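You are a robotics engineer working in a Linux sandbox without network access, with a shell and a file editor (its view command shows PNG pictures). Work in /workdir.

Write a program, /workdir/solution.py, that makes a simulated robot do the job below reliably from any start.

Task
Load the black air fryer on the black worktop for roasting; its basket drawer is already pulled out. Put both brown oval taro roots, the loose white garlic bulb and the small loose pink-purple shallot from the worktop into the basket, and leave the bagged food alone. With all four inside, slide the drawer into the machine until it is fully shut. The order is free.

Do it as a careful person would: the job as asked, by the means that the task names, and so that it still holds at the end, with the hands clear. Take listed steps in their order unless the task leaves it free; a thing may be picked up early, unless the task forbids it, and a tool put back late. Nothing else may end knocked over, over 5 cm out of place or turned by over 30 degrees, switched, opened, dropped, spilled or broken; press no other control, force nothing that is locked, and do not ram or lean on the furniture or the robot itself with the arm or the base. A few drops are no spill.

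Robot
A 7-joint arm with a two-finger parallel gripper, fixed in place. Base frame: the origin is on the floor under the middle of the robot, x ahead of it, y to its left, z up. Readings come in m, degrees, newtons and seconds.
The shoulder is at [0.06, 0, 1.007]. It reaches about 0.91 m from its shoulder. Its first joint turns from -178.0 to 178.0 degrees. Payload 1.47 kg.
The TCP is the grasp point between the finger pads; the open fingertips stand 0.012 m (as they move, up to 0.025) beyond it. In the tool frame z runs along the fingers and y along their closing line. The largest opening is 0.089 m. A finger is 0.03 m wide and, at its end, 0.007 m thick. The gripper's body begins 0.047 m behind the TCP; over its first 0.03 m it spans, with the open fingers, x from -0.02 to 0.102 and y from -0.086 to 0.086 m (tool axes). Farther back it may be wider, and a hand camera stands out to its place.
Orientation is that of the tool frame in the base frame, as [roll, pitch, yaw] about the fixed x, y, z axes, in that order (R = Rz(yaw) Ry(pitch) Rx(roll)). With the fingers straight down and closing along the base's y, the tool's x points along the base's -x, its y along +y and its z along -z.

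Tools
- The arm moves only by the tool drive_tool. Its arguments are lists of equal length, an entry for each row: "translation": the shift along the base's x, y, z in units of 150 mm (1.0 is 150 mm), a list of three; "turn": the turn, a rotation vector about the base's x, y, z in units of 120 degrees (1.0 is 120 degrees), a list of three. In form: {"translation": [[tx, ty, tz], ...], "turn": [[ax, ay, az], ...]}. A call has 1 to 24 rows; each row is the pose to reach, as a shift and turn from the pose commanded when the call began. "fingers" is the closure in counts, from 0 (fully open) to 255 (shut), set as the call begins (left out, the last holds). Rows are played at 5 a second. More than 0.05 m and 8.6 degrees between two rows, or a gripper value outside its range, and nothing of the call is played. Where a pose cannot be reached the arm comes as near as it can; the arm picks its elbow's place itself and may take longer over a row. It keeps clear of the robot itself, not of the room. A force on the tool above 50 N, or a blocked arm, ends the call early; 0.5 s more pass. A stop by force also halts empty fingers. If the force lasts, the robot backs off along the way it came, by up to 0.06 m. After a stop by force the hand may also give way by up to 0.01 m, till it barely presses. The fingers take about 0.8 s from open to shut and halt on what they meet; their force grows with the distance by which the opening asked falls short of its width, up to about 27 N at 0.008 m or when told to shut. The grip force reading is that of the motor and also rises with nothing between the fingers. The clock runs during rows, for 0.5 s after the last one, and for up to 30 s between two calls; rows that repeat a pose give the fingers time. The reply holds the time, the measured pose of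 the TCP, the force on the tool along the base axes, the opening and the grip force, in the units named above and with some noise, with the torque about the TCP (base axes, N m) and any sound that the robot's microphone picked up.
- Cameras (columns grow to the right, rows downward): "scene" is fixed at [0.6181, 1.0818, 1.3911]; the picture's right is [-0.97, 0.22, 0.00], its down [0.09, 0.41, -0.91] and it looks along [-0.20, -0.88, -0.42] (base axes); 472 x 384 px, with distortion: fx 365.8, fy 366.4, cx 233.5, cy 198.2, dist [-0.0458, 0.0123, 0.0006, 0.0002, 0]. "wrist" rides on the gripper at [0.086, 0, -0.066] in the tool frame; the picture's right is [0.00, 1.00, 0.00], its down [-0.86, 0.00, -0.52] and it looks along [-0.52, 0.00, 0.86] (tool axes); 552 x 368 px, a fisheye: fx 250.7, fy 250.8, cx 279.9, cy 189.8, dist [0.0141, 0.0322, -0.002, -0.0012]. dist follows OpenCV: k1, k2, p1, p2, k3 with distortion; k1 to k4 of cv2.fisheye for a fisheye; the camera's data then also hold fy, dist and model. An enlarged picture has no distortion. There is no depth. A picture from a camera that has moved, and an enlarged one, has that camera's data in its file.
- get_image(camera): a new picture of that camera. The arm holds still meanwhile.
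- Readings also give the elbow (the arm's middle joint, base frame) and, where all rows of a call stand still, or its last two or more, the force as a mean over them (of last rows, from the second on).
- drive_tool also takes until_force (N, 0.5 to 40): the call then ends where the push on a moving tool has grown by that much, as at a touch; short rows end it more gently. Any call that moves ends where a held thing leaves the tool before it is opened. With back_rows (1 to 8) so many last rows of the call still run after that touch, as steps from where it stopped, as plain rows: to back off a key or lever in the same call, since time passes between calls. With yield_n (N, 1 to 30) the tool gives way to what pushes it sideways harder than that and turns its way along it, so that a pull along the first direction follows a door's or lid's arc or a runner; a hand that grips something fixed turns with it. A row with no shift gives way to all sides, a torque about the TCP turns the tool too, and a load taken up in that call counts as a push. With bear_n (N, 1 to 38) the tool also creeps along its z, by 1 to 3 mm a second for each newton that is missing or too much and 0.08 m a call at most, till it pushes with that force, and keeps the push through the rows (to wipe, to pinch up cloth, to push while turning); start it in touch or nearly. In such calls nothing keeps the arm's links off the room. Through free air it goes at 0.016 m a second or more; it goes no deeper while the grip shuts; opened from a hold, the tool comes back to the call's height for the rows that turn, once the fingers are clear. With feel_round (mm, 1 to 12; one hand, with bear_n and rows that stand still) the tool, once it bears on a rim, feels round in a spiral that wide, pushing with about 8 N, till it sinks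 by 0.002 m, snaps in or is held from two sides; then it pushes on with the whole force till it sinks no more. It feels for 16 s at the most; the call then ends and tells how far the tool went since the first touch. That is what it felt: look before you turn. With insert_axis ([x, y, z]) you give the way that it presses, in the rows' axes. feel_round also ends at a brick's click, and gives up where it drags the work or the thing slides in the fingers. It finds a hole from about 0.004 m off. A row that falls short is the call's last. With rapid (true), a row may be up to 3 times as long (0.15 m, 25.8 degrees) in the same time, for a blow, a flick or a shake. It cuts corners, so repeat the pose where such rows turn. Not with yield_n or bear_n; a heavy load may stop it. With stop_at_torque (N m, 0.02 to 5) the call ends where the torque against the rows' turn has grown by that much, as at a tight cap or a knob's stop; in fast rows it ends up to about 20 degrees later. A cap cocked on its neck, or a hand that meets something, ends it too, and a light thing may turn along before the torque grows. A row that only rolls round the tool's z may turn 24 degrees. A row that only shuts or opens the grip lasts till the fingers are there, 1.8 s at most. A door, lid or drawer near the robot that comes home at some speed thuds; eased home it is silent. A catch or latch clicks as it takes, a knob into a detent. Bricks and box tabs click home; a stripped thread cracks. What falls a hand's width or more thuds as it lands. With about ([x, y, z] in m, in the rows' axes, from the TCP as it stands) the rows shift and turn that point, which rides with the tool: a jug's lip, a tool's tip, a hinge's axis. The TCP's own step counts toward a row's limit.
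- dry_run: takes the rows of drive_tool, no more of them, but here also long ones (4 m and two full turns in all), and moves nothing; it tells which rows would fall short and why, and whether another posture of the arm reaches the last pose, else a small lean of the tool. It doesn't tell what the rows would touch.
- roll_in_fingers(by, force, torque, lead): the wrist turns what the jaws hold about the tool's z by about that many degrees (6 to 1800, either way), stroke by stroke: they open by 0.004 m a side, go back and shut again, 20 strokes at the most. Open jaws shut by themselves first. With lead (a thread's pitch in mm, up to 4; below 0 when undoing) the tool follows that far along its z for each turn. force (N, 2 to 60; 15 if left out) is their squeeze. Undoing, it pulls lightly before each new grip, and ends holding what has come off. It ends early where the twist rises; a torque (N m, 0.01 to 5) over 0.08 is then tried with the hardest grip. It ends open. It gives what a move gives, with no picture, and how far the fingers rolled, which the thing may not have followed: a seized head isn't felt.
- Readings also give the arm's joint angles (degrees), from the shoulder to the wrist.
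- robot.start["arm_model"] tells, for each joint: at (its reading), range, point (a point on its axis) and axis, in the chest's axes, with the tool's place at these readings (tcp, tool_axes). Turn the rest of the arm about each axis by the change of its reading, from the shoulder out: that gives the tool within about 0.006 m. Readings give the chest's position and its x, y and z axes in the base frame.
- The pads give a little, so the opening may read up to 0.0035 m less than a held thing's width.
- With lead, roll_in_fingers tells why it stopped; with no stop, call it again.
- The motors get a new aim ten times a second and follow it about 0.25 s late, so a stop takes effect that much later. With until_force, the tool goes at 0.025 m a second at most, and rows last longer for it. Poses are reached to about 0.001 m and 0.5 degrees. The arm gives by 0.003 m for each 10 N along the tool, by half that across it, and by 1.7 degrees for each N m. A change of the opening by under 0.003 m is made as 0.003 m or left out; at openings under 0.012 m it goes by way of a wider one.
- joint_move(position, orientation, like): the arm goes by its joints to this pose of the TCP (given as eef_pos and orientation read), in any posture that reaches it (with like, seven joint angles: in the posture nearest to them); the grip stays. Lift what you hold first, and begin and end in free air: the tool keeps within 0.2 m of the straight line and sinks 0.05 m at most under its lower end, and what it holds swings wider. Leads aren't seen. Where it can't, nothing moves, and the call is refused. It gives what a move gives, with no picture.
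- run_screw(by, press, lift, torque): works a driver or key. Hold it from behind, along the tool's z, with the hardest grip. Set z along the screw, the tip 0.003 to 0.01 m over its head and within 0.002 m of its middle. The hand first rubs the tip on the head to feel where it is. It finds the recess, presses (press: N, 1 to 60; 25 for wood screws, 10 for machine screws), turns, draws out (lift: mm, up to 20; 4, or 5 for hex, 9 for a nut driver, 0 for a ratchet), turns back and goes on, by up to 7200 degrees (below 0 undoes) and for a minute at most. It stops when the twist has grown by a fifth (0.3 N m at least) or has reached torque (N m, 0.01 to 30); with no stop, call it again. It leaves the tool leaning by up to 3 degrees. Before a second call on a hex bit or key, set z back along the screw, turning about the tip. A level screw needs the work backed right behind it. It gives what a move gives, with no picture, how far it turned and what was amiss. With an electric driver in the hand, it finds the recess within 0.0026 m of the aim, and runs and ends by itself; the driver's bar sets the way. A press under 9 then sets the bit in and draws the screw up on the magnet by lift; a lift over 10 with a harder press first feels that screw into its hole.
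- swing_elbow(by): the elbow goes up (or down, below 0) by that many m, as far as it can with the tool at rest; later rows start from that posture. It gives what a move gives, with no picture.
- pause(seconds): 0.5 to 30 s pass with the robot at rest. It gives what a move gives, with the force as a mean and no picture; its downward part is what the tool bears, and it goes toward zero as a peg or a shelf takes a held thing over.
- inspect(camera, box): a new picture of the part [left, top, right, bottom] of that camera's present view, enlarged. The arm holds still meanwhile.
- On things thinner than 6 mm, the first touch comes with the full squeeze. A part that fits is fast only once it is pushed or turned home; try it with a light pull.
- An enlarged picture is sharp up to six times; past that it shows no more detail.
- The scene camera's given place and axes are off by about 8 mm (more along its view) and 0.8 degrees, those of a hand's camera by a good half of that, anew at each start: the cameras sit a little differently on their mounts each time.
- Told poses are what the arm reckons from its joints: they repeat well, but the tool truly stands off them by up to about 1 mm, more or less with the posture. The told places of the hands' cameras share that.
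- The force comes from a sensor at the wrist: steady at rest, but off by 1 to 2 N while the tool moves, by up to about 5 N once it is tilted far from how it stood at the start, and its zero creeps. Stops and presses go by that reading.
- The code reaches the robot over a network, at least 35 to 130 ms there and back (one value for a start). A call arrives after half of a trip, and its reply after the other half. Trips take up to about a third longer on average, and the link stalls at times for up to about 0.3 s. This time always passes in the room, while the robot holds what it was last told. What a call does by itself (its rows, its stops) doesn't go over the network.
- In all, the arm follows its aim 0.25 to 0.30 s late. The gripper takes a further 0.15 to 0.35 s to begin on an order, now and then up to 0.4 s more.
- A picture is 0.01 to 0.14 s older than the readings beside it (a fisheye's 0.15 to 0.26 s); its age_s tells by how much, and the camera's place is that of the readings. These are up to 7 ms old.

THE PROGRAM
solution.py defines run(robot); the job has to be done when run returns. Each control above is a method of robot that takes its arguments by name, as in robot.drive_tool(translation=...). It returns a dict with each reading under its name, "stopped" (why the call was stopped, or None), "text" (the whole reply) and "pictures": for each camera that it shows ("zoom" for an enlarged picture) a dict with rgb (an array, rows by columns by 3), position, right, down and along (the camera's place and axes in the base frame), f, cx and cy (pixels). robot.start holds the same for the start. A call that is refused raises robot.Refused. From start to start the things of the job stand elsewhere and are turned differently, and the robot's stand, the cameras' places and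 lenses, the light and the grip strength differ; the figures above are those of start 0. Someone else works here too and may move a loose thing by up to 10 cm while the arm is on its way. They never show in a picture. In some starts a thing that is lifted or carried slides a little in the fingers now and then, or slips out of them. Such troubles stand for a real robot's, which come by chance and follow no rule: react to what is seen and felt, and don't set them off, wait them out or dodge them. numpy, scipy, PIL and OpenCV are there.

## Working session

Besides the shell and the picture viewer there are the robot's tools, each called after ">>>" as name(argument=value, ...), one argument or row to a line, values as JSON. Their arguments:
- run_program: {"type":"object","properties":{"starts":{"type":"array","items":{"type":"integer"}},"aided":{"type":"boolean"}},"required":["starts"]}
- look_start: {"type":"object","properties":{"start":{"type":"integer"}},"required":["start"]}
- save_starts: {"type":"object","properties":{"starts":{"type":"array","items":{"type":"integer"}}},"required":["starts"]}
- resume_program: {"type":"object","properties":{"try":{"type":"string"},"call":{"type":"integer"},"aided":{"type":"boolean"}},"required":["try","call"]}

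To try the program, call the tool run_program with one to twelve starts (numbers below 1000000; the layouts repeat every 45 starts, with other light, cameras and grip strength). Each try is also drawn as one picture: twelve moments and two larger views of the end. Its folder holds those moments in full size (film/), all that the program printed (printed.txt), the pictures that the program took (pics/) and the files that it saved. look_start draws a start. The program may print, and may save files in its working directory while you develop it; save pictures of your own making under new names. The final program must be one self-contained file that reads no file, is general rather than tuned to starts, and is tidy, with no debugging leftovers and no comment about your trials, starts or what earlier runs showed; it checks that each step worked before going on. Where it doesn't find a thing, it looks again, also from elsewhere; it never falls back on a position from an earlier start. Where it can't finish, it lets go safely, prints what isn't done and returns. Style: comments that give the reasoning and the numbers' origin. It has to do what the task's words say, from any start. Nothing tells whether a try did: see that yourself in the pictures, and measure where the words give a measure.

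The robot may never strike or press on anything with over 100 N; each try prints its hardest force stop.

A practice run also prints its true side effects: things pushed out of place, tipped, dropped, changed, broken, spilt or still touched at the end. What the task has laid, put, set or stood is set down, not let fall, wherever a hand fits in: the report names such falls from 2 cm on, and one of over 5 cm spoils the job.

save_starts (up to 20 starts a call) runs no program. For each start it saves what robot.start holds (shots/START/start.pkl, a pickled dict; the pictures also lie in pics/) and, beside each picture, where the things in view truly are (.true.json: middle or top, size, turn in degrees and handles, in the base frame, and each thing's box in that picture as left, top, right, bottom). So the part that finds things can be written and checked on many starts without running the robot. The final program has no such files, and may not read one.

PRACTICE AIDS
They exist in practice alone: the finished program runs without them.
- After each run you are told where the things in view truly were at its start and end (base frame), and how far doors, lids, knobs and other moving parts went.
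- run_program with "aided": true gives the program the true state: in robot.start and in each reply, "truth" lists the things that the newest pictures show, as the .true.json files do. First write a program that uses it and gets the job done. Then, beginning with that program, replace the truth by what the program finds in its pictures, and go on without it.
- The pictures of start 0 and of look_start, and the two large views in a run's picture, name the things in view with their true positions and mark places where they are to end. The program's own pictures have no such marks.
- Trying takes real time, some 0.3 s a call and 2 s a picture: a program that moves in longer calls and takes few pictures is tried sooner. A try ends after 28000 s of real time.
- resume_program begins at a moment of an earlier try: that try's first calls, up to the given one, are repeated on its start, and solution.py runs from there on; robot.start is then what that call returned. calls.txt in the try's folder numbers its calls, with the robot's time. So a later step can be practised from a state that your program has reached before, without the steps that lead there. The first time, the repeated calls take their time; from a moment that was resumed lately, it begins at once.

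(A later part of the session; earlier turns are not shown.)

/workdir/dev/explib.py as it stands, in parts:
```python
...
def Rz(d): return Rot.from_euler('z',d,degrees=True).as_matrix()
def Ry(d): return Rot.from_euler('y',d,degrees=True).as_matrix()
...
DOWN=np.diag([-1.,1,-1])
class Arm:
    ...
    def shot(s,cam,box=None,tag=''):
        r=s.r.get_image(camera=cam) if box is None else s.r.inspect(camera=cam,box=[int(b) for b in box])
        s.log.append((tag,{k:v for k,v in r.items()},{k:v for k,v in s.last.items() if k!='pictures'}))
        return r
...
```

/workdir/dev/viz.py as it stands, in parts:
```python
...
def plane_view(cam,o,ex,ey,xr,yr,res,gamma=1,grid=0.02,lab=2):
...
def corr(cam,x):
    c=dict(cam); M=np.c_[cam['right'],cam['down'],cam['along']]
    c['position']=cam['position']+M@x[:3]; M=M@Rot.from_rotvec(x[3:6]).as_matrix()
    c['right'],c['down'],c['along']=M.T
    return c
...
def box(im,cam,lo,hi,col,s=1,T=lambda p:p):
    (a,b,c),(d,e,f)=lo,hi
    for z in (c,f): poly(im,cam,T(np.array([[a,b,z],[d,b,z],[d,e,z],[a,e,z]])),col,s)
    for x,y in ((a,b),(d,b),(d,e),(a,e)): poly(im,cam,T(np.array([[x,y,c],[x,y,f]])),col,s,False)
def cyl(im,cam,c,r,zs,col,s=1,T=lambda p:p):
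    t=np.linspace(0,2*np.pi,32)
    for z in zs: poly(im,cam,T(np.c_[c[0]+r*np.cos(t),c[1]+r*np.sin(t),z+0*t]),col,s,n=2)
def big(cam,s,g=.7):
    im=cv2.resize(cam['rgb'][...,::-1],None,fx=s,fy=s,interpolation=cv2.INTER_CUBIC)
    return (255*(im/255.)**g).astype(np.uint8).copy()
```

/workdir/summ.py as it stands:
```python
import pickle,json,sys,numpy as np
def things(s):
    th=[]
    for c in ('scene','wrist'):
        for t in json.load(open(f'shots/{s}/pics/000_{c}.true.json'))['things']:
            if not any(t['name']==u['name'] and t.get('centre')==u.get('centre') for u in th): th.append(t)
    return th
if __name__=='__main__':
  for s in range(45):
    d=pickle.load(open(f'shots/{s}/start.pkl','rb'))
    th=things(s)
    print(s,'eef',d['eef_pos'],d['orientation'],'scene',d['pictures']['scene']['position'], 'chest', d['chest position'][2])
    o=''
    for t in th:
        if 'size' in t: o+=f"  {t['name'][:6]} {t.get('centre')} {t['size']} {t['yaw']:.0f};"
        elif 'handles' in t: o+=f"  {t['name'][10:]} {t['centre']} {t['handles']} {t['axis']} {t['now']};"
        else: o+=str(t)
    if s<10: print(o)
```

View /workdir/v/a.png

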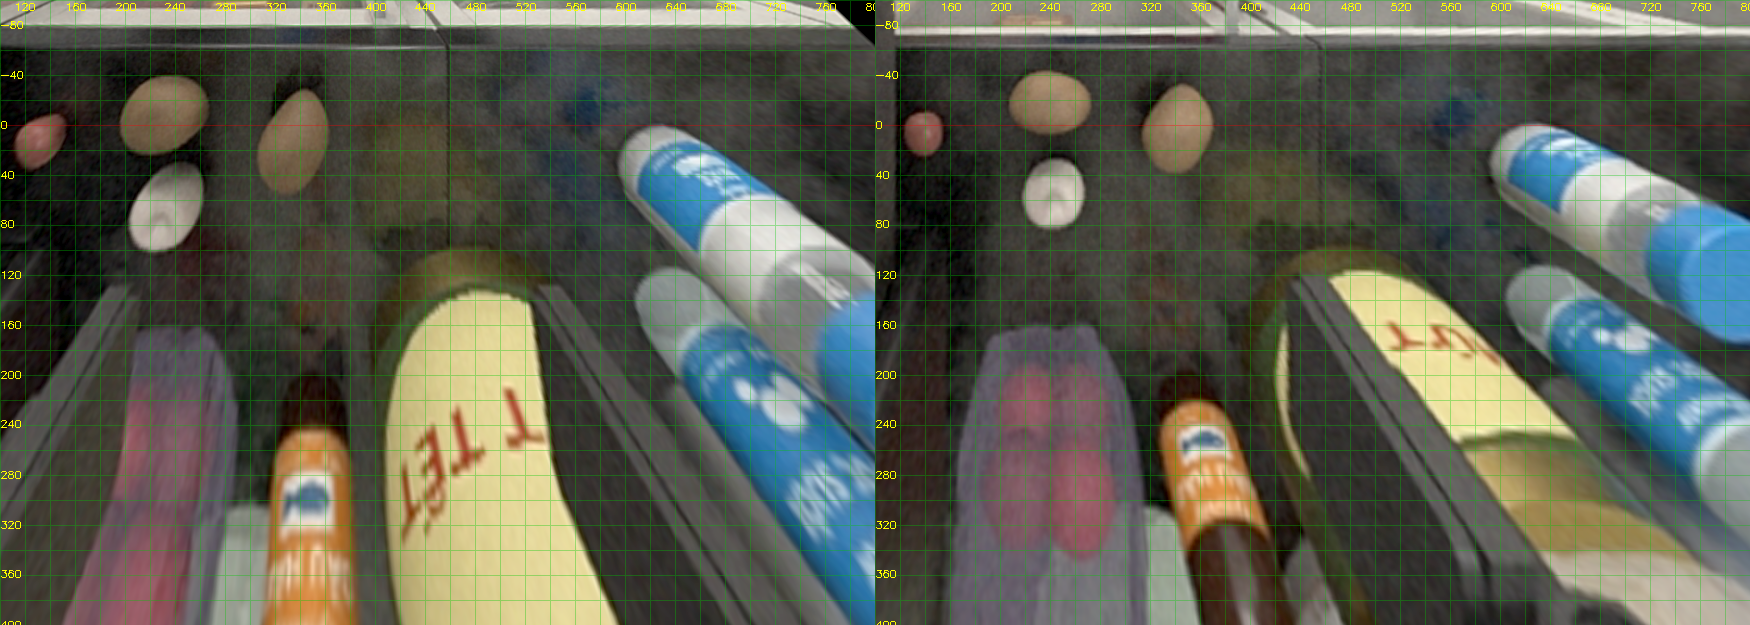

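```bash
cd /workdir; cat >> summ.py <<'E'
def frame(s):
    th=things(s)
    dr=[t for t in th if t['name']=='air fryer drawer'][0]
    h=np.array(dr['handles'][0]); a=np.array(dr['centre'][:2])-h[:2]
    ax=-np.array(dr['axis'][:2]); ang=np.arctan2(ax[1],ax[0])
    a=np.array([np.cos(ang),np.sin(ang),0]); l=np.array([-a[1],a[0],0])
    O=h+a*dr['now']; O[2]=0
    return O,np.c_[a,l,[0,0,1]],dr['now']
E
cat > dev/ov.py <<'E'
import sys; sys.path.insert(0,'dev'); sys.path.insert(0,'.')
from viz import *
from summ import frame
ims=[]
for s_ in (43,5,26,25):
    d=pickle.load(open(f'shots/{s_}/start.pkl','rb')); c=d['pictures']['scene']
    O,F,now=frame(s_); T=lambda p:p@F.T+O
    s=2; im=big(c,s,.7)
    cyl(im,c,(.032,.626),.034,(.82,.93),(0,255,0),s,T)
    cyl(im,c,(.143,.635),.03,(.82,.96,1.03),(0,255,255),s,T)
    cyl(im,c,(.18,.48),.083,(.82,.97),(255,255,0),s,T)
    cyl(im,c,(.18,.48),.095,(1.02,1.08),(255,0,0),s,T)
    cyl(im,c,(.217,.349),.022,(.82,1.0),(0,0,255),s,T)
    box(im,c,(.14,.178,.82),(.242,.30,1.01),(255,0,255),s,T)
    box(im,c,(.058,-.15,1.03),(.35,.15,1.2),(0,0,255),s,T)
    box(im,c,(.07,-.162,.82),(.35,.162,1.07),(255,0,255),s,T)
    box(im,c,(-.047,.022,1.445),(.039,.232,1.886),(255,0,255),s,T)
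    ims.append(im[:,:800])
cv2.imwrite('v/a.png',np.vstack([np.hstack(ims[:2]),np.hstack(ims[2:])]))
E
python3 dev/ov.py
```

```text
(no output)
```

View /workdir/v/a.png

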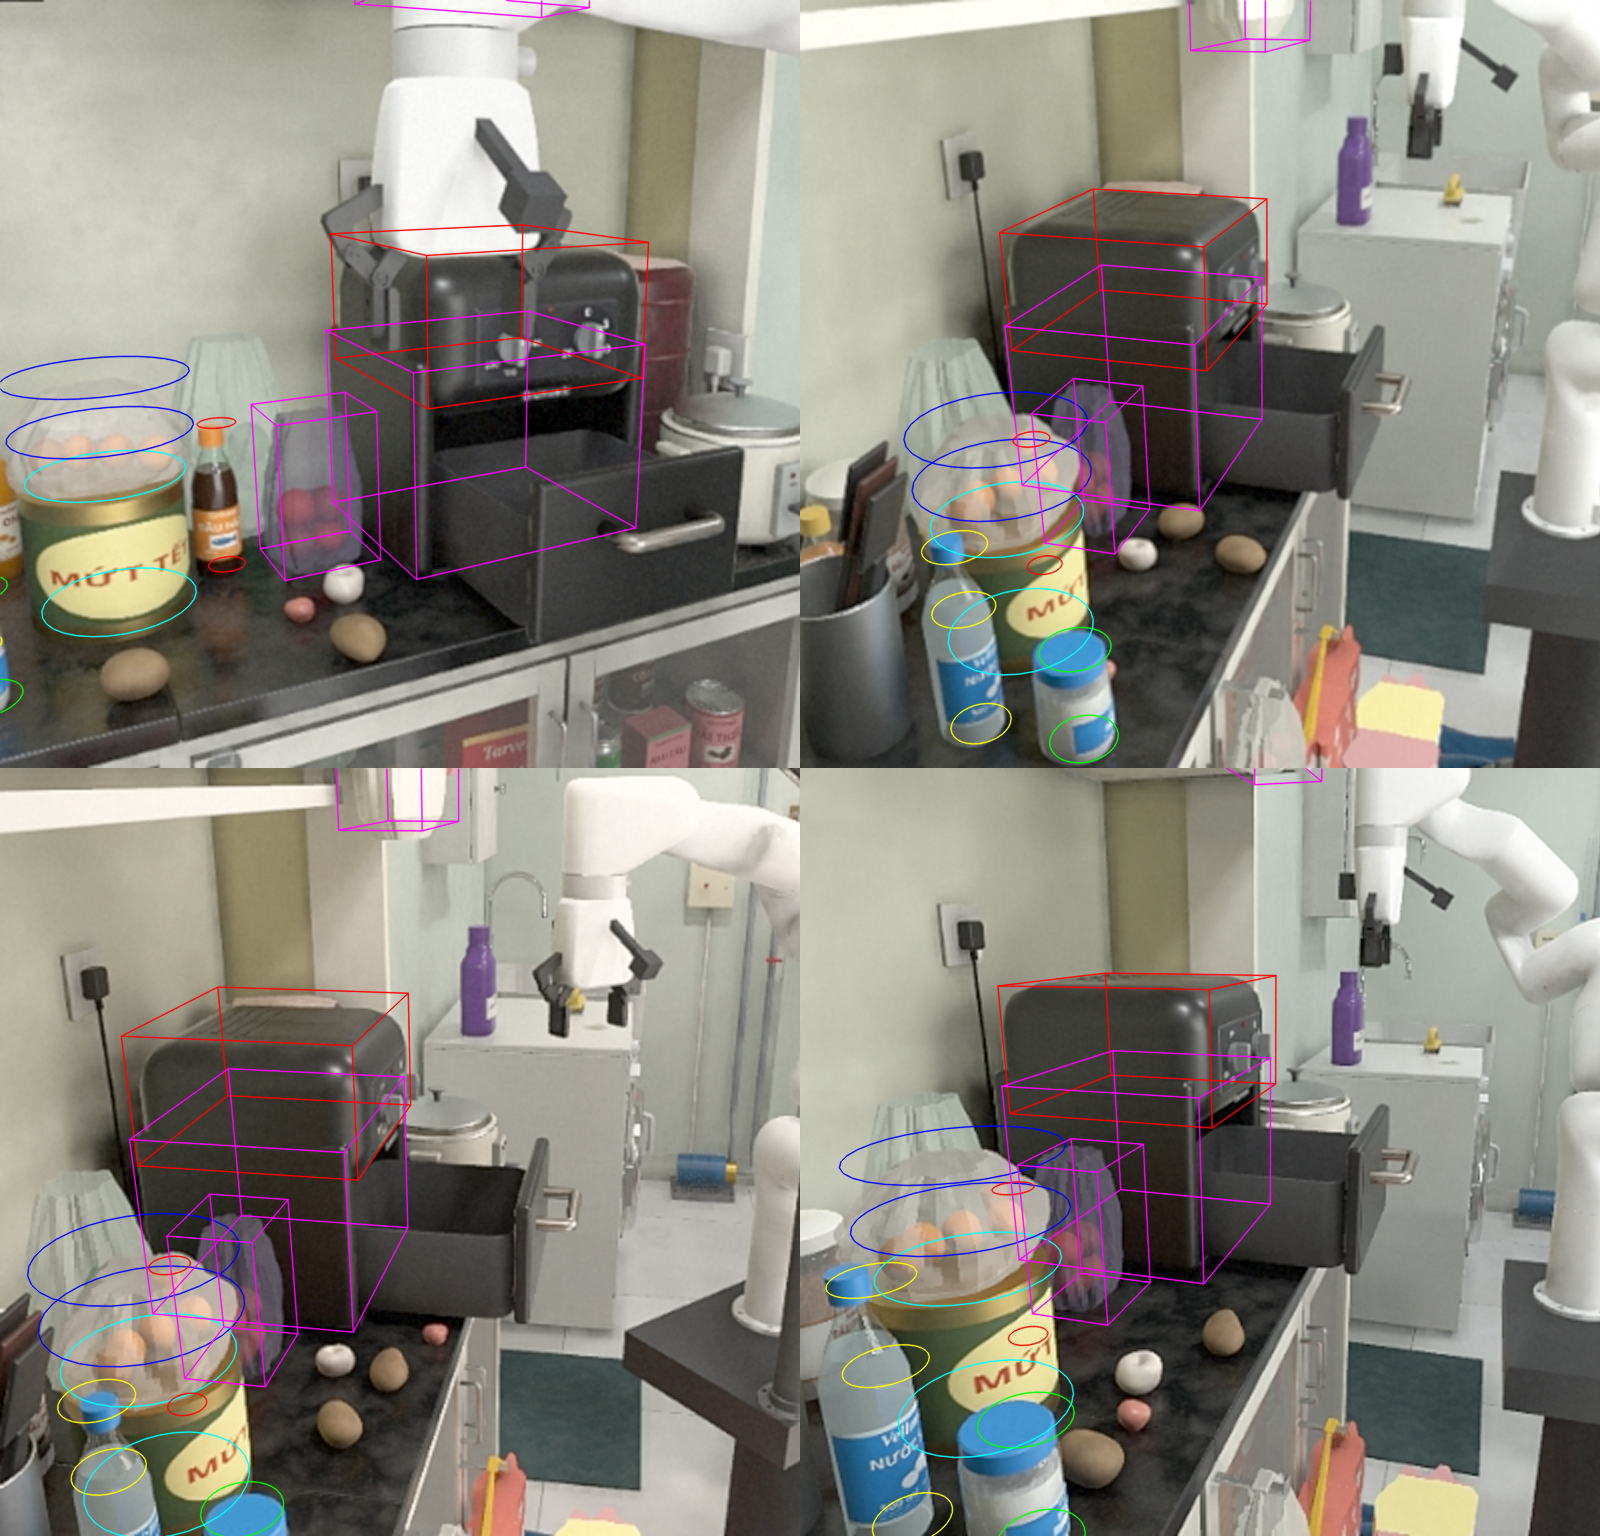

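```bash
cd /workdir; python3 - <<'E'
from summ import *
S={}
for s in range(45):
    O,F,now=frame(s); sh=(np.array([.06,0,0])-O)@F
    d=pickle.load(open(f'shots/{s}/start.pkl','rb'))
    e=(np.array(d['eef_pos'])-O)@F
    S.setdefault((round(sh[0],2),round(sh[1],2),round(np.degrees(np.arctan2(F[1,0],F[0,0])))),[]).append((s,np.round(e,2).tolist(),d['joint angles'][6],d['joint angles'][2]))
for k,v in S.items(): print(k,len(v),[(x[0],x[1],x[2]) for x in v[:4]])
print(max(x[1][0] for v in S.values() for x in v),[ (x[0],x[2],x[3]) for v in S.values() for x in v if abs(x[3])>2 or x[2]>0])
E
cat dev/explib.py > solution.py; cat >> solution.py <<'E'
def run(robot):
    A=Arm(robot)
    dr=[t for t in robot.start['truth'] if t['name']=='air fryer drawer'][0]
    h=np.array(dr['handles'][0]); ax=-np.array(dr['axis']); ang=np.degrees(np.arctan2(ax[1],ax[0])); F=Rz(ang)
    O=h+F[:,0]*dr['now']; O[2]=0; now=dr['now']
    def go(p,spin,lean=0,**kw):
        r=A.go(O+F@np.array(p),F@Ry(-lean)@Rz(spin-180)@DOWN,**kw); print('   F:',np.round((np.array(r['eef_pos'])-O)@F,4),[l for l in r['text'].split('\n') if not l.startswith(('t:','eef','orient','force:','finger','joint','elbow','chest'))]); return r
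    go([-.15,0,1.12],170,fingers=255)
    a=.065-now
    go([a+.03,0,1.06],130)
    go([a+.03,0,1.005],130,until_force=5)
    go([-.11,0,1.005],130,until_force=12,step=.005)
    A.shot('scene'); 
    go([-.09,0,1.06],130)
    go([-.24,0,1.06],130)
    go([-.24,0,.96],130,until_force=5)
    for x in np.arange(-.2,-.05,.04): go([x,0,.96],130,(x+.2)*100,until_force=20,step=.005)
    for x in np.arange(-.05,-.01,.003): 
        r=go([x,0,.96],130,15,step=.005)
        if np.linalg.norm(r['force'])>35: break
    A.shot('scene'); A.shot('wrist')
    go([-.1,0,1.0],130,15)
    go([-.2,0,1.1],170,15); A.shot('wrist')
    dr=robot.dry_run(translation=[[0,0,.5],[5,0,0]],turn=[[0,0,0],[0,0,0]]); print(dr)
E
```

```text
(np.float64(-0.49), np.float64(-0.09), 0) 7 [(0, [-0.34, 0.15, 1.3], -122.0), (3, [-0.24, -0.0, 1.32], -142.3), (6, [-0.25, 0.02, 1.32], -143.0), (7, [-0.39, 0.19, 1.28], -108.7)]
(np.float64(-0.46), np.float64(-0.18), 45) 1 [(1, [-0.11, -0.18, 1.24], -135.2)]
(np.float64(-0.51), np.float64(-0.18), 45) 1 [(2, [-0.3, 0.12, 1.22], -80.2)]
(np.float64(-0.46), np.float64(-0.13), 45) 4 [(4, [-0.22, 0.2, 1.24], -80.2), (13, [-0.27, 0.23, 1.22], -72.7), (38, [-0.28, 0.24, 1.25], -68.5), (44, [-0.36, 0.27, 1.2], -58.0)]
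(np.float64(-0.44), np.float64(-0.09), 0) 13 [(5, [-0.2, 0.03, 1.32], -140.4), (12, [-0.18, -0.07, 1.31], -134.0), (14, [-0.1, 0.12, 1.22], -148.6), (19, [-0.17, 0.18, 1.22], -134.3)]
(np.float64(-0.54), np.float64(-0.09), 0) 1 [(9, [-0.36, 0.12, 1.31], -131.2)]
(np.float64(-0.43), np.float64(-0.15), -1) 4 [(11, [-0.21, -0.0, 1.28], -137.2), (17, [-0.42, 0.25, 1.2], -93.7), (28, [-0.16, 0.04, 1.24], -139.8), (33, [-0.41, 0.16, 1.29], -95.3)]
(np.float64(-0.46), np.float64(-0.1), -45) 3 [(16, [-0.36, 0.33, 1.2], -148.3), (24, [-0.11, -0.16, 1.24], 124.9), (34, [-0.14, -0.18, 1.2], 120.6)]
(np.float64(-0.46), np.float64(-0.05), -45) 2 [(18, [-0.27, 0.25, 1.25], -149.0), (37, [-0.36, 0.2, 1.31], -138.3)]
(np.float64(-0.51), np.float64(-0.05), -45) 1 [(20, [-0.28, 0.08, 1.29], 155.1)]
(np.float64(-0.5), np.float64(-0.03), -90) 1 [(23, [-0.35, 0.19, 1.31], 145.3)]
(np.float64(-0.51), np.float64(-0.13), 45) 2 [(26, [-0.21, 0.04, 1.22], -105.3), (27, [-0.3, 0.22, 1.2], -75.0)]
(np.float64(-0.56), np.float64(-0.05), -45) 2 [(29, [-0.28, -0.11, 1.28], 121.9), (41, [-0.28, -0.15, 1.3], 114.7)]
(np.float64(-0.44), np.float64(-0.1), -1) 1 [(32, [-0.36, 0.27, 1.23], -101.6)]
(np.float64(-0.38), np.float64(-0.15), -2) 1 [(36, [-0.12, 0.06, 1.25], -139.9)]
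(np.float64(-0.51), np.float64(-0.1), -45) 1 [(39, [-0.15, -0.1, 1.25], 138.2)]
-0.1 [(3, -142.3, -27.7), (6, -143.0, -21.3), (10, -118.6, 9.0), (2, -80.2, 2.9), (4, -80.2, 3.1), (44, -58.0, -8.5), (5, -140.4, -20.7), (12, -134.0, -34.5), (14, -148.6, -3.2), (21, -146.2, -27.9), (22, -90.2, 2.6), (25, -146.5, -42.7), (30, -135.6, -30.9), (40, -145.4, 5.0), (42, 134.8, 45.1), (11, -137.2, -14.3), (28, -139.8, -17.2), (24, 124.9, -0.4), (34, 120.6, -0.4), (18, -149.0, -41.9), (37, -138.3, -26.8), (20, 155.1, 13.5), (23, 145.3, 1.0), (29, 121.9, -0.3), (41, 114.7, -2.3), (36, -139.9, -7.8), (39, 138.2, -11.6)]
```

>>> run_program(
  starts=[36],
  aided=true,
)

```text
start 36: the program ran to its end; ended at 45 s after 30 calls; force stops 0; side effects: none; picture: runs/006_start36/film.png
truly, at the start (base frame, m): taro root middle [0.45, 0.323, 0.841], turned -72.0 degrees; air fryer basket top [0.499, 0.142, 0.848], turned -92.0 degrees; taro root middle [0.473, 0.556, 0.841], turned -161.0 degrees; garlic bulb middle [0.423, 0.407, 0.837], turned -45.0 degrees; shallot middle [0.499, 0.477, 0.833], turned -8.0 degrees; air fryer drawer middle [0.417, 0.144, 0.911], slid to 0.1389 (shut 0.0, open 0.2); air fryer heat dial middle [0.486, 0.194, 1.103], turned to 0.0 degrees (shut 0.0, open 230.0); air fryer timer dial middle [0.483, 0.09, 1.103], turned to 0.0 degrees (shut 0.0, open 240.0); market bag middle [0.444, 0.267, 1.665], turned -90.0 degrees; air fryer middle [0.646, 0.138, 1.01], turned -92.0 degrees
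truly, at the end (base frame, m): taro root middle [0.45, 0.323, 0.841], turned -72.0 degrees; taro root middle [0.473, 0.556, 0.841], turned -161.0 degrees; garlic bulb middle [0.423, 0.407, 0.837], turned -45.0 degrees; shallot middle [0.499, 0.477, 0.833], turned -8.0 degrees; air fryer drawer middle [0.555, 0.14, 0.911], slid to 0.0 (shut 0.0, open 0.2); air fryer timer dial middle [0.483, 0.09, 1.103], turned to 0.0 degrees (shut 0.0, open 240.0); air fryer heat dial middle [0.486, 0.194, 1.103], turned to 0.0 degrees (shut 0.0, open 230.0); rice cooker lever middle [0.37, -0.162, 0.891], slid to -0.0 (shut 0.0, open 0.016); air fryer middle [0.646, 0.138, 1.01], turned -92.0 degrees; rice cooker lid middle [0.495, -0.162, 1.004], turned -90.0 degrees; rice cooker pot middle [0.495, -0.162, 0.923], turned -90.0 degrees; rice cooker middle [0.489, -0.162, 0.895], turned -90.0 degrees
truly, parts that move: air fryer drawer slides from 0 (shut) to 200 (open) mm: 138.9 at the start, 0 to 190.3 on the way, 0 at the end; air fryer heat dial turns from 0 (shut) to 230 (open) degrees: 0 at the start, 0 to 0 on the way, 0 at the end; air fryer timer dial turns from 0 (shut) to 240 (open) degrees: 0 at the start, 0 to 0 on the way, 0 at the end; rice cooker lever slides from 0 (shut) to 16 (open) mm: -0 at the start, -0 to -0 on the way, -0 at the end
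 1.1003] [177.7, 14.7, 168.0] [45.5, -55.9, 2.7, 140.1, -9.2, 86.1, -121.3] [0.2, -0.2, 0.2] 0.0 None []
   F: [-1.9950e-01  3.0000e-04  1.1003e+00] ['wrist_torque: [0.05, 0.05, 0.0]']
{'stopped': None, 'text': 'would fall short: row 2 (row 2: the arm is stretched; short by 0.266 m and 0.0 degrees; no clear posture reaches the last pose from here)', 'would fall short': 'row 2 (row 2: the arm is stretched; short by 0.266 m and 0.0 degrees; no clear posture reaches the last pose from here)', 'truth': [{'name': 'taro root', 'centre': [0.45, 0.323, 0.841], 'size': [0.064, 0.046, 0.042], 'yaw': -72.0, 'tilt': 0, 'foot_top_z': [0.82, 0.862]}, {'name': 'taro root', 'centre': [0.473, 0.556, 0.841], 'size': [0.064, 0.046, 0.042], 'yaw': -161.0, 'tilt': 0, 'foot_top_z': [0.82, 0.862]}, {'name': 'garlic bulb', 'centre': [0.423, 0.407, 0.837], 'size': [0.046, 0.046, 0.034], 'yaw': -45.0, 'tilt': 0, 'foot_top_z': [0.82, 0.854]}, {'name': 'shallot', 'centre': [0.499, 0.477, 0.833], 'size': [0.032, 0.028, 0.026], 'yaw': -8.0, 'tilt': 0, 'foot_top_z': [0.82, 0.846]}, {'name': 'air fryer drawer', 'centre': [0.555, 0.14, 0.911], 'handles': [[0.445, 0.143, 0.955]], 'moves': 'slides', 'axis': [-1.0, 0.03, 0.0], 'now': 0.0, 'shut_open': [0.0, 0.2]}, {'name': 'air fryer timer dial', 'centre': [0.483, 0.09, 1.103], 'handles': [[0.476, 0.091, 1.103]], 'moves': 'turns', 'axis': [1.0, -0.03, 0.0], 'pivot': [0.492, 0.09, 1.103], 'now': 0.0, 'shut_open': [0.0, 240.0]}, {'name': 'air fryer heat dial', 'centre': [0.486, 0.194, 1.103], 'handles': [[0.479, 0.194, 1.103]], 'moves': 'turns', 'axis': [1.0, -0.03, 0.0], 'pivot': [0.495, 0.194, 1.103], 'now': 0.0, 'shut_open': [0.0, 230.0]}, {'name': 'rice cooker lever', 'centre': [0.37, -0.162, 0.891], 'handles': [[0.368, -0.162, 0.896]], 'moves': 'slides',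 'axis': [0.0, 0.0, -1.0], 'now': -0.0, 'shut_open': [0.0, 0.016]}, {'name': 'air fryer', 'centre': [0.646, 0.138, 1.01], 'size': [0.324, 0.303, 0.38], 'yaw': -92.0, 'tilt': 0, 'foot_top_z': [0.82, 1.2]}, {'name': 'rice cooker lid', 'centre': [0.495, -0.162, 1.004], 'size': [0.172, 0.172, 0.047], 'yaw': -90.0, 'tilt': 0, 'foot_top_z': [0.981, 1.028], 'handles': [[0.495, -0.162, 1.026]]}, {'name': 'rice cooker pot', 'centre': [0.495, -0.162, 0.923], 'size': [0.166, 0.166, 0.125], 'yaw': -90.0, 'tilt': 0, 'foot_top_z': [0.86, 0.985]}, {'name': 'rice cooker', 'centre': [0.489, -0.162, 0.895], 'size': [0.236, 0.212, 0.15], 'yaw': -90.0, 'tilt': 0, 'foot_top_z': [0.82, 0.97]}], 'pictures': {}}
```

```bash
cd /workdir; cut -c1-230 runs/006_start36/printed.txt | sed -e 's/^go.*-> //' | head -50; python3 - <<'E'
from summ import *
for s in (11,17,28,32,33,36,43,5,14,40,24,34,1):
    th=things(s)
    print(s,[(t['name'][4:],t['centre'],t.get('yaw'),t.get('axis')) for t in th if t['name'] in('air fryer','rice cooker','bag of dried chillies','market bag','air fryer drawer')])
E
```

```text
[0.2957, 0.1474, 1.1203] [-179.8, -0.1, 168.2] [43.9, -37.7, -7.4, 124.2, -4.6, 93.4, -130.5] [0.0, 0.1, 0.1] 0.0 None []
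   F: [-1.5020e-01  1.0000e-04  1.1203e+00] ['wrist_torque: [-0.01, 0.01, 0.01]']
[0.4026, 0.144, 1.0597] [179.8, 0.2, 128.4] [33.6, -21.5, -8.8, 122.8, -3.4, 78.2, -102.3] [-0.1, -0.1, 0.2] 0.0 None []
   F: [-4.3300e-02 -1.0000e-04  1.0597e+00] ['wrist_torque: [0.02, -0.01, 0.0]']
[0.4013, 0.1445, 1.0048] [-179.8, -0.1, 128.5] [33.4, -20.6, -9.2, 130.9, -3.4, 69.7, -102.5] [-0.1, -0.1, 0.2] 0.0 None []
   F: [-4.4600e-02  3.0000e-04  1.0048e+00] ['wrist_torque: [0.01, 0.0, 0.0]']
[0.3365, 0.146, 1.0056] [-179.9, 0.0, 128.0] [34.2, -32.6, -5.2, 140.0, -2.9, 72.6, -97.3] [1.4, 0.7, 0.1] 0.0 None []
   F: [-1.0940e-01 -1.0000e-04  1.0056e+00] ['wrist_torque: [0.0, 0.04, -0.01]']
[0.3556, 0.1457, 1.0598] [179.6, -0.2, 128.0] [34.1, -29.8, -6.2, 129.3, -2.8, 79.9, -98.8] [0.2, -0.3, 0.0] 0.0 None []
   F: [-9.0300e-02  2.0000e-04  1.0598e+00] ['wrist_torque: [0.04, 0.04, -0.01]']
[0.2057, 0.1493, 1.0596] [179.9, 0.3, 128.5] [38.2, -54.7, 4.4, 142.9, 3.4, 91.6, -87.6] [0.0, -0.3, 0.3] 0.0 None []
   F: [-2.4020e-01 -7.0000e-04  1.0596e+00] ['wrist_torque: [0.04, 0.02, 0.01]']
[0.2062, 0.1503, 0.9605] [-179.9, 0.2, 128.5] [39.3, -57.2, 5.2, 160.2, 4.4, 77.0, -87.4] [0.0, 0.0, 0.1] 0.0 None []
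   F: [-2.398e-01  3.000e-04  9.605e-01] ['wrist_torque: [-0.01, -0.01, -0.01]']
[0.2451, 0.1487, 0.9605] [180.0, -0.1, 128.2] [36.7, -49.4, 1.5, 157.1, 1.4, 72.3, -90.9] [-1.1, 0.4, 0.0] 0.0 None []
   F: [-2.008e-01 -2.000e-04  9.605e-01] ['wrist_torque: [0.05, 0.03, 0.01]']
[0.2865, 0.1483, 0.9593] [177.2, 2.4, 128.2] [34.6, -43.8, 0.3, 155.2, -2.2, 65.7, -92.6] [-1.2, -0.7, -0.5] 0.0 None []
   F: [-1.594e-01  7.000e-04  9.593e-01] ['wrist_torque: [-0.01, 0.01, -0.01]']
[0.3266, 0.1459, 0.9604] [173.7, 4.7, 128.1] [32.6, -39.4, -1.2, 153.7, -5.5, 58.9, -94.2] [-0.7, -0.4, 0.3] 0.0 None []
   F: [-1.193e-01 -5.000e-04  9.604e-01] ['wrist_torque: [0.01, 0.03, -0.02]']
[0.3655, 0.1458, 0.9594] [170.7, 8.0, 127.6] [30.5, -34.0, -1.3, 151.9, -9.2, 52.1, -93.9] [-1.1, 0.2, -0.5] 0.0 None []
   F: [-8.040e-02  6.000e-04  9.594e-01] ['wrist_torque: [0.03, 0.03, 0.0]']
[0.3961, 0.1437, 0.9611] [168.3, 9.6, 127.4] [29.1, -30.0, -2.4, 149.9, -11.3, 47.3, -94.8] [-0.2, -0.4, -0.2] 0.0 None []
   F: [-4.970e-02 -6.000e-04  9.611e-01] ['wrist_torque: [0.04, 0.07, 0.0]']
[0.3982, 0.1441, 0.9592] [168.4, 9.6, 127.4] [29.0, -29.3, -2.5, 149.8, -11.4, 46.8, -94.8] [-1.5, 0.5, -0.3] 0.0 None []
   F: [-4.770e-02 -2.000e-04  9.592e-01] ['wrist_torque: [0.0, 0.04, 0.0]']
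[0.4018, 0.1443, 0.9596] [168.5, 9.5, 126.9] [28.8, -28.4, -2.5, 149.0, -11.4, 46.8, -94.5] [-1.7, -0.6, -1.6] 0.0 None []
   F: [-4.410e-02  1.000e-04  9.596e-01] ['wrist_torque: [0.02, 0.06, -0.01]']
[0.406, 0.1441, 0.961] [168.4, 9.5, 127.4] [28.9, -27.9, -3.0, 148.4, -11.4, 46.7, -95.4] [0.2, 0.0, -0.1] 0.0 None []
   F: [-3.99e-02  1.00e-04  9.61e-01] ['wrist_torque: [0.01, 0.03, -0.02]']
[0.4068, 0.1441, 0.9592] [168.5, 9.5, 127.4] [28.8, -27.5, -3.0, 148.4, -11.4, 46.4, -95.4] [-0.4, -0.1, 0.1] 0.0 None []
   F: [-3.910e-02  1.000e-04  9.592e-01] ['wrist_torque: [0.01, 0.04, -0.01]']
[0.4117, 0.1444, 0.9603] [168.5, 9.5, 127.4] [28.8, -26.6, -3.2, 147.6, -11.4, 46.2, -95.7] [0.1, -0.1, 0.1] 0.0 None []
   F: [-3.420e-02  5.000e-04  9.603e-01] ['wrist_torque: [0.03, 0.02, 0.0]']
[0.4136, 0.1436, 0.9602] [168.0, 9.8, 127.4] [28.6, -26.6, -3.3, 147.8, -11.8, 45.6, -95.6] [0.0, -0.1, -0.1] 0.0 None []
   F: [-3.220e-02 -2.000e-04  9.602e-01] ['wrist_torque: [0.03, 0.0, -0.01]', 'heard: click']
[0.4168, 0.1428, 0.9598] [168.5, 9.5, 126.9] [28.5, -25.6, -3.5, 146.9, -11.6, 46.0, -95.6] [0.3, -0.1, 0.1] 0.0 None []
   F: [-2.900e-02 -9.000e-04  9.598e-01] ['wrist_torque: [0.02, 0.06, -0.02]']
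[0.4197, 0.144, 0.9598] [168.5, 9.5, 127.4] [28.6, -25.0, -3.7, 146.4, -11.5, 45.7, -96.2] [0.3, -0.1, -0.2] 0.0 None []
   F: [-2.620e-02  4.000e-04  9.598e-01] ['wrist_torque: [0.01, 0.05, 0.0]']
[0.4201, 0.144, 0.9595] [168.7, 9.5, 127.6] [28.6, -24.7, -3.8, 146.2, -11.4, 45.8, -96.4] [-7.0, 1.1, 1.5] 0.0 None []
   F: [-2.580e-02  4.000e-04  9.595e-01] ['wrist_torque: [0.01, 0.08, 0.02]']
[0.4202, 0.1441, 0.9595] [168.8, 9.6, 127.6] [28.6, -24.5, -3.6, 146.0, -11.5, 46.0, -96.3] [-21.6, 0.8, 4.1] 0.0 None []
   F: [-2.570e-02  5.000e-04  9.595e-01] ['wrist_torque: [0.05, 0.14, 0.07]']
[0.4204, 0.1443, 0.9596] [169.1, 9.3, 127.8] [28.7, -24.1, -3.9, 145.6, -11.2, 46.3, -96.8] [-46.9, -1.4, 11.8] 0.0 None []
   F: [-2.550e-02  7.000e-04  9.596e-01] ['wrist_torque: [0.04, 0.21, 0.07]']
[0.3622, 0.1434, 1.0011] [166.8, 10.1, 126.4] [30.3, -40.2, 0.0, 150.2, -10.1, 56.1, -92.7] [0.7, -0.1, 0.0] 0.0 None []
   F: [-0.0836 -0.0019  1.0011] ['wrist_torque: [0.03, 0.1, 0.0]']
[0.2464, 0.1491, 1.1003] [177.7, 14.7, 168.0] [45.5, -55.9, 2.7, 140.1, -9.2, 86.1, -121.3] [0.2, -0.2, 0.2] 0.0 None []
   F: [-1.9950e-01  3.0000e-04  1.1003e+00] ['wrist_torque: [0.05, 0.05, 0.0]']
11 [('fryer drawer', [0.411, 0.146, 0.911], None, [-1.0, 0.02, 0.0])]
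17 [('fryer drawer', [0.411, 0.146, 0.911], None, [-1.0, 0.02, 0.0])]
28 [('fryer drawer', [0.413, 0.147, 0.911], None, [-1.0, 0.02, 0.0]), ('fryer', [0.698, 0.14, 1.01], -91.0, None)]
32 [('fryer drawer', [0.426, 0.093, 0.911], None, [-1.0, 0.01, 0.0])]
33 [('fryer drawer', [0.414, 0.146, 0.911], None, [-1.0, 0.02, 0.0])]
36 [('fryer drawer', [0.417, 0.144, 0.911], None, [-1.0, 0.03, 0.0]), ('et bag', [0.444, 0.267, 1.665], -90.0, None), ('fryer', [0.646, 0.138, 1.01], -92.0, None)]
43 [('fryer drawer', [0.421, 0.091, 0.911], None, [-1.0, 0.0, 0.0])]
5 [('fryer drawer', [0.421, 0.09, 0.911], None, [-1.0, 0.0, 0.0]), ('et bag', [0.494, 0.217, 1.665], -90.0, None)]
14 [('fryer drawer', [0.422, 0.09, 0.911], None, [-1.0, 0.0, 0.0]), ('fryer', [0.699, 0.09, 1.01], -90.0, None), ('et bag', [0.494, 0.217, 1.665], -90.0, None), ('of dried chillies', [0.69, 0.329, 0.915], -90.0, None)]
40 [('fryer drawer', [0.421, 0.09, 0.911], None, [-1.0, 0.0, 0.0]), ('et bag', [0.494, 0.217, 1.665], -90.0, None), ('fryer', [0.699, 0.09, 1.01], -90.0, None), ('of dried chillies', [0.69, 0.329, 0.915], -90.0, None)]
24 [('fryer drawer', [0.388, -0.189, 0.911], None, [-0.71, 0.71, 0.0]), ('fryer', [0.593, -0.395, 1.01], -135.0, None), (' cooker', [0.267, -0.496, 0.895], -135.0, None)]
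34 [('fryer drawer', [0.388, -0.189, 0.911], None, [-0.71, 0.71, 0.0]), (' cooker', [0.267, -0.496, 0.895], -135.0, None), ('fryer', [0.593, -0.395, 1.01], -135.0, None)]
1 [('fryer drawer', [0.189, 0.388, 0.911], None, [-0.71, -0.71, 0.0]), (' cooker', [0.496, 0.267, 0.895], -45.0, None), ('fryer', [0.395, 0.593, 1.01], -45.0, None)]
```

```bash
cd /workdir; cat > dev/ov.py <<'E'
import sys; sys.path.insert(0,'dev'); sys.path.insert(0,'.')
from viz import *
L=pickle.load(open('runs/005_start3/log.pkl','rb'))
x=np.load('dev/cal3.npy')
V=[corr(r['pictures']['wrist'],x) for t,r,l in L if t=='v']
O=np.array([.548,.09,0])
a=plane_view(V[12],O+[.04,0,0],[0,1,0],[0,0,-1],(-.17,.17),(-1.17,-.99),.0004,.7,.01)
b=plane_view(V[7],O+[.04,0,0],[0,1,0],[0,0,-1],(-.17,.17),(-1.17,-.99),.0004,.7,.01)
c=plane_view(V[7],O+[0,0,1.12],[0,1,0],[1,0,0],(-.17,.17),(-.02,.10),.0004,.7,.01)
d=plane_view(V[9],O+[0,0,1.12],[0,1,0],[1,0,0],(-.17,.17),(-.02,.10),.0004,.7,.01)
cv2.imwrite('v/a.png',np.vstack([np.hstack([a,b]),np.hstack([c,d])]))
E
python3 dev/ov.py
```

```text
(no output)
```

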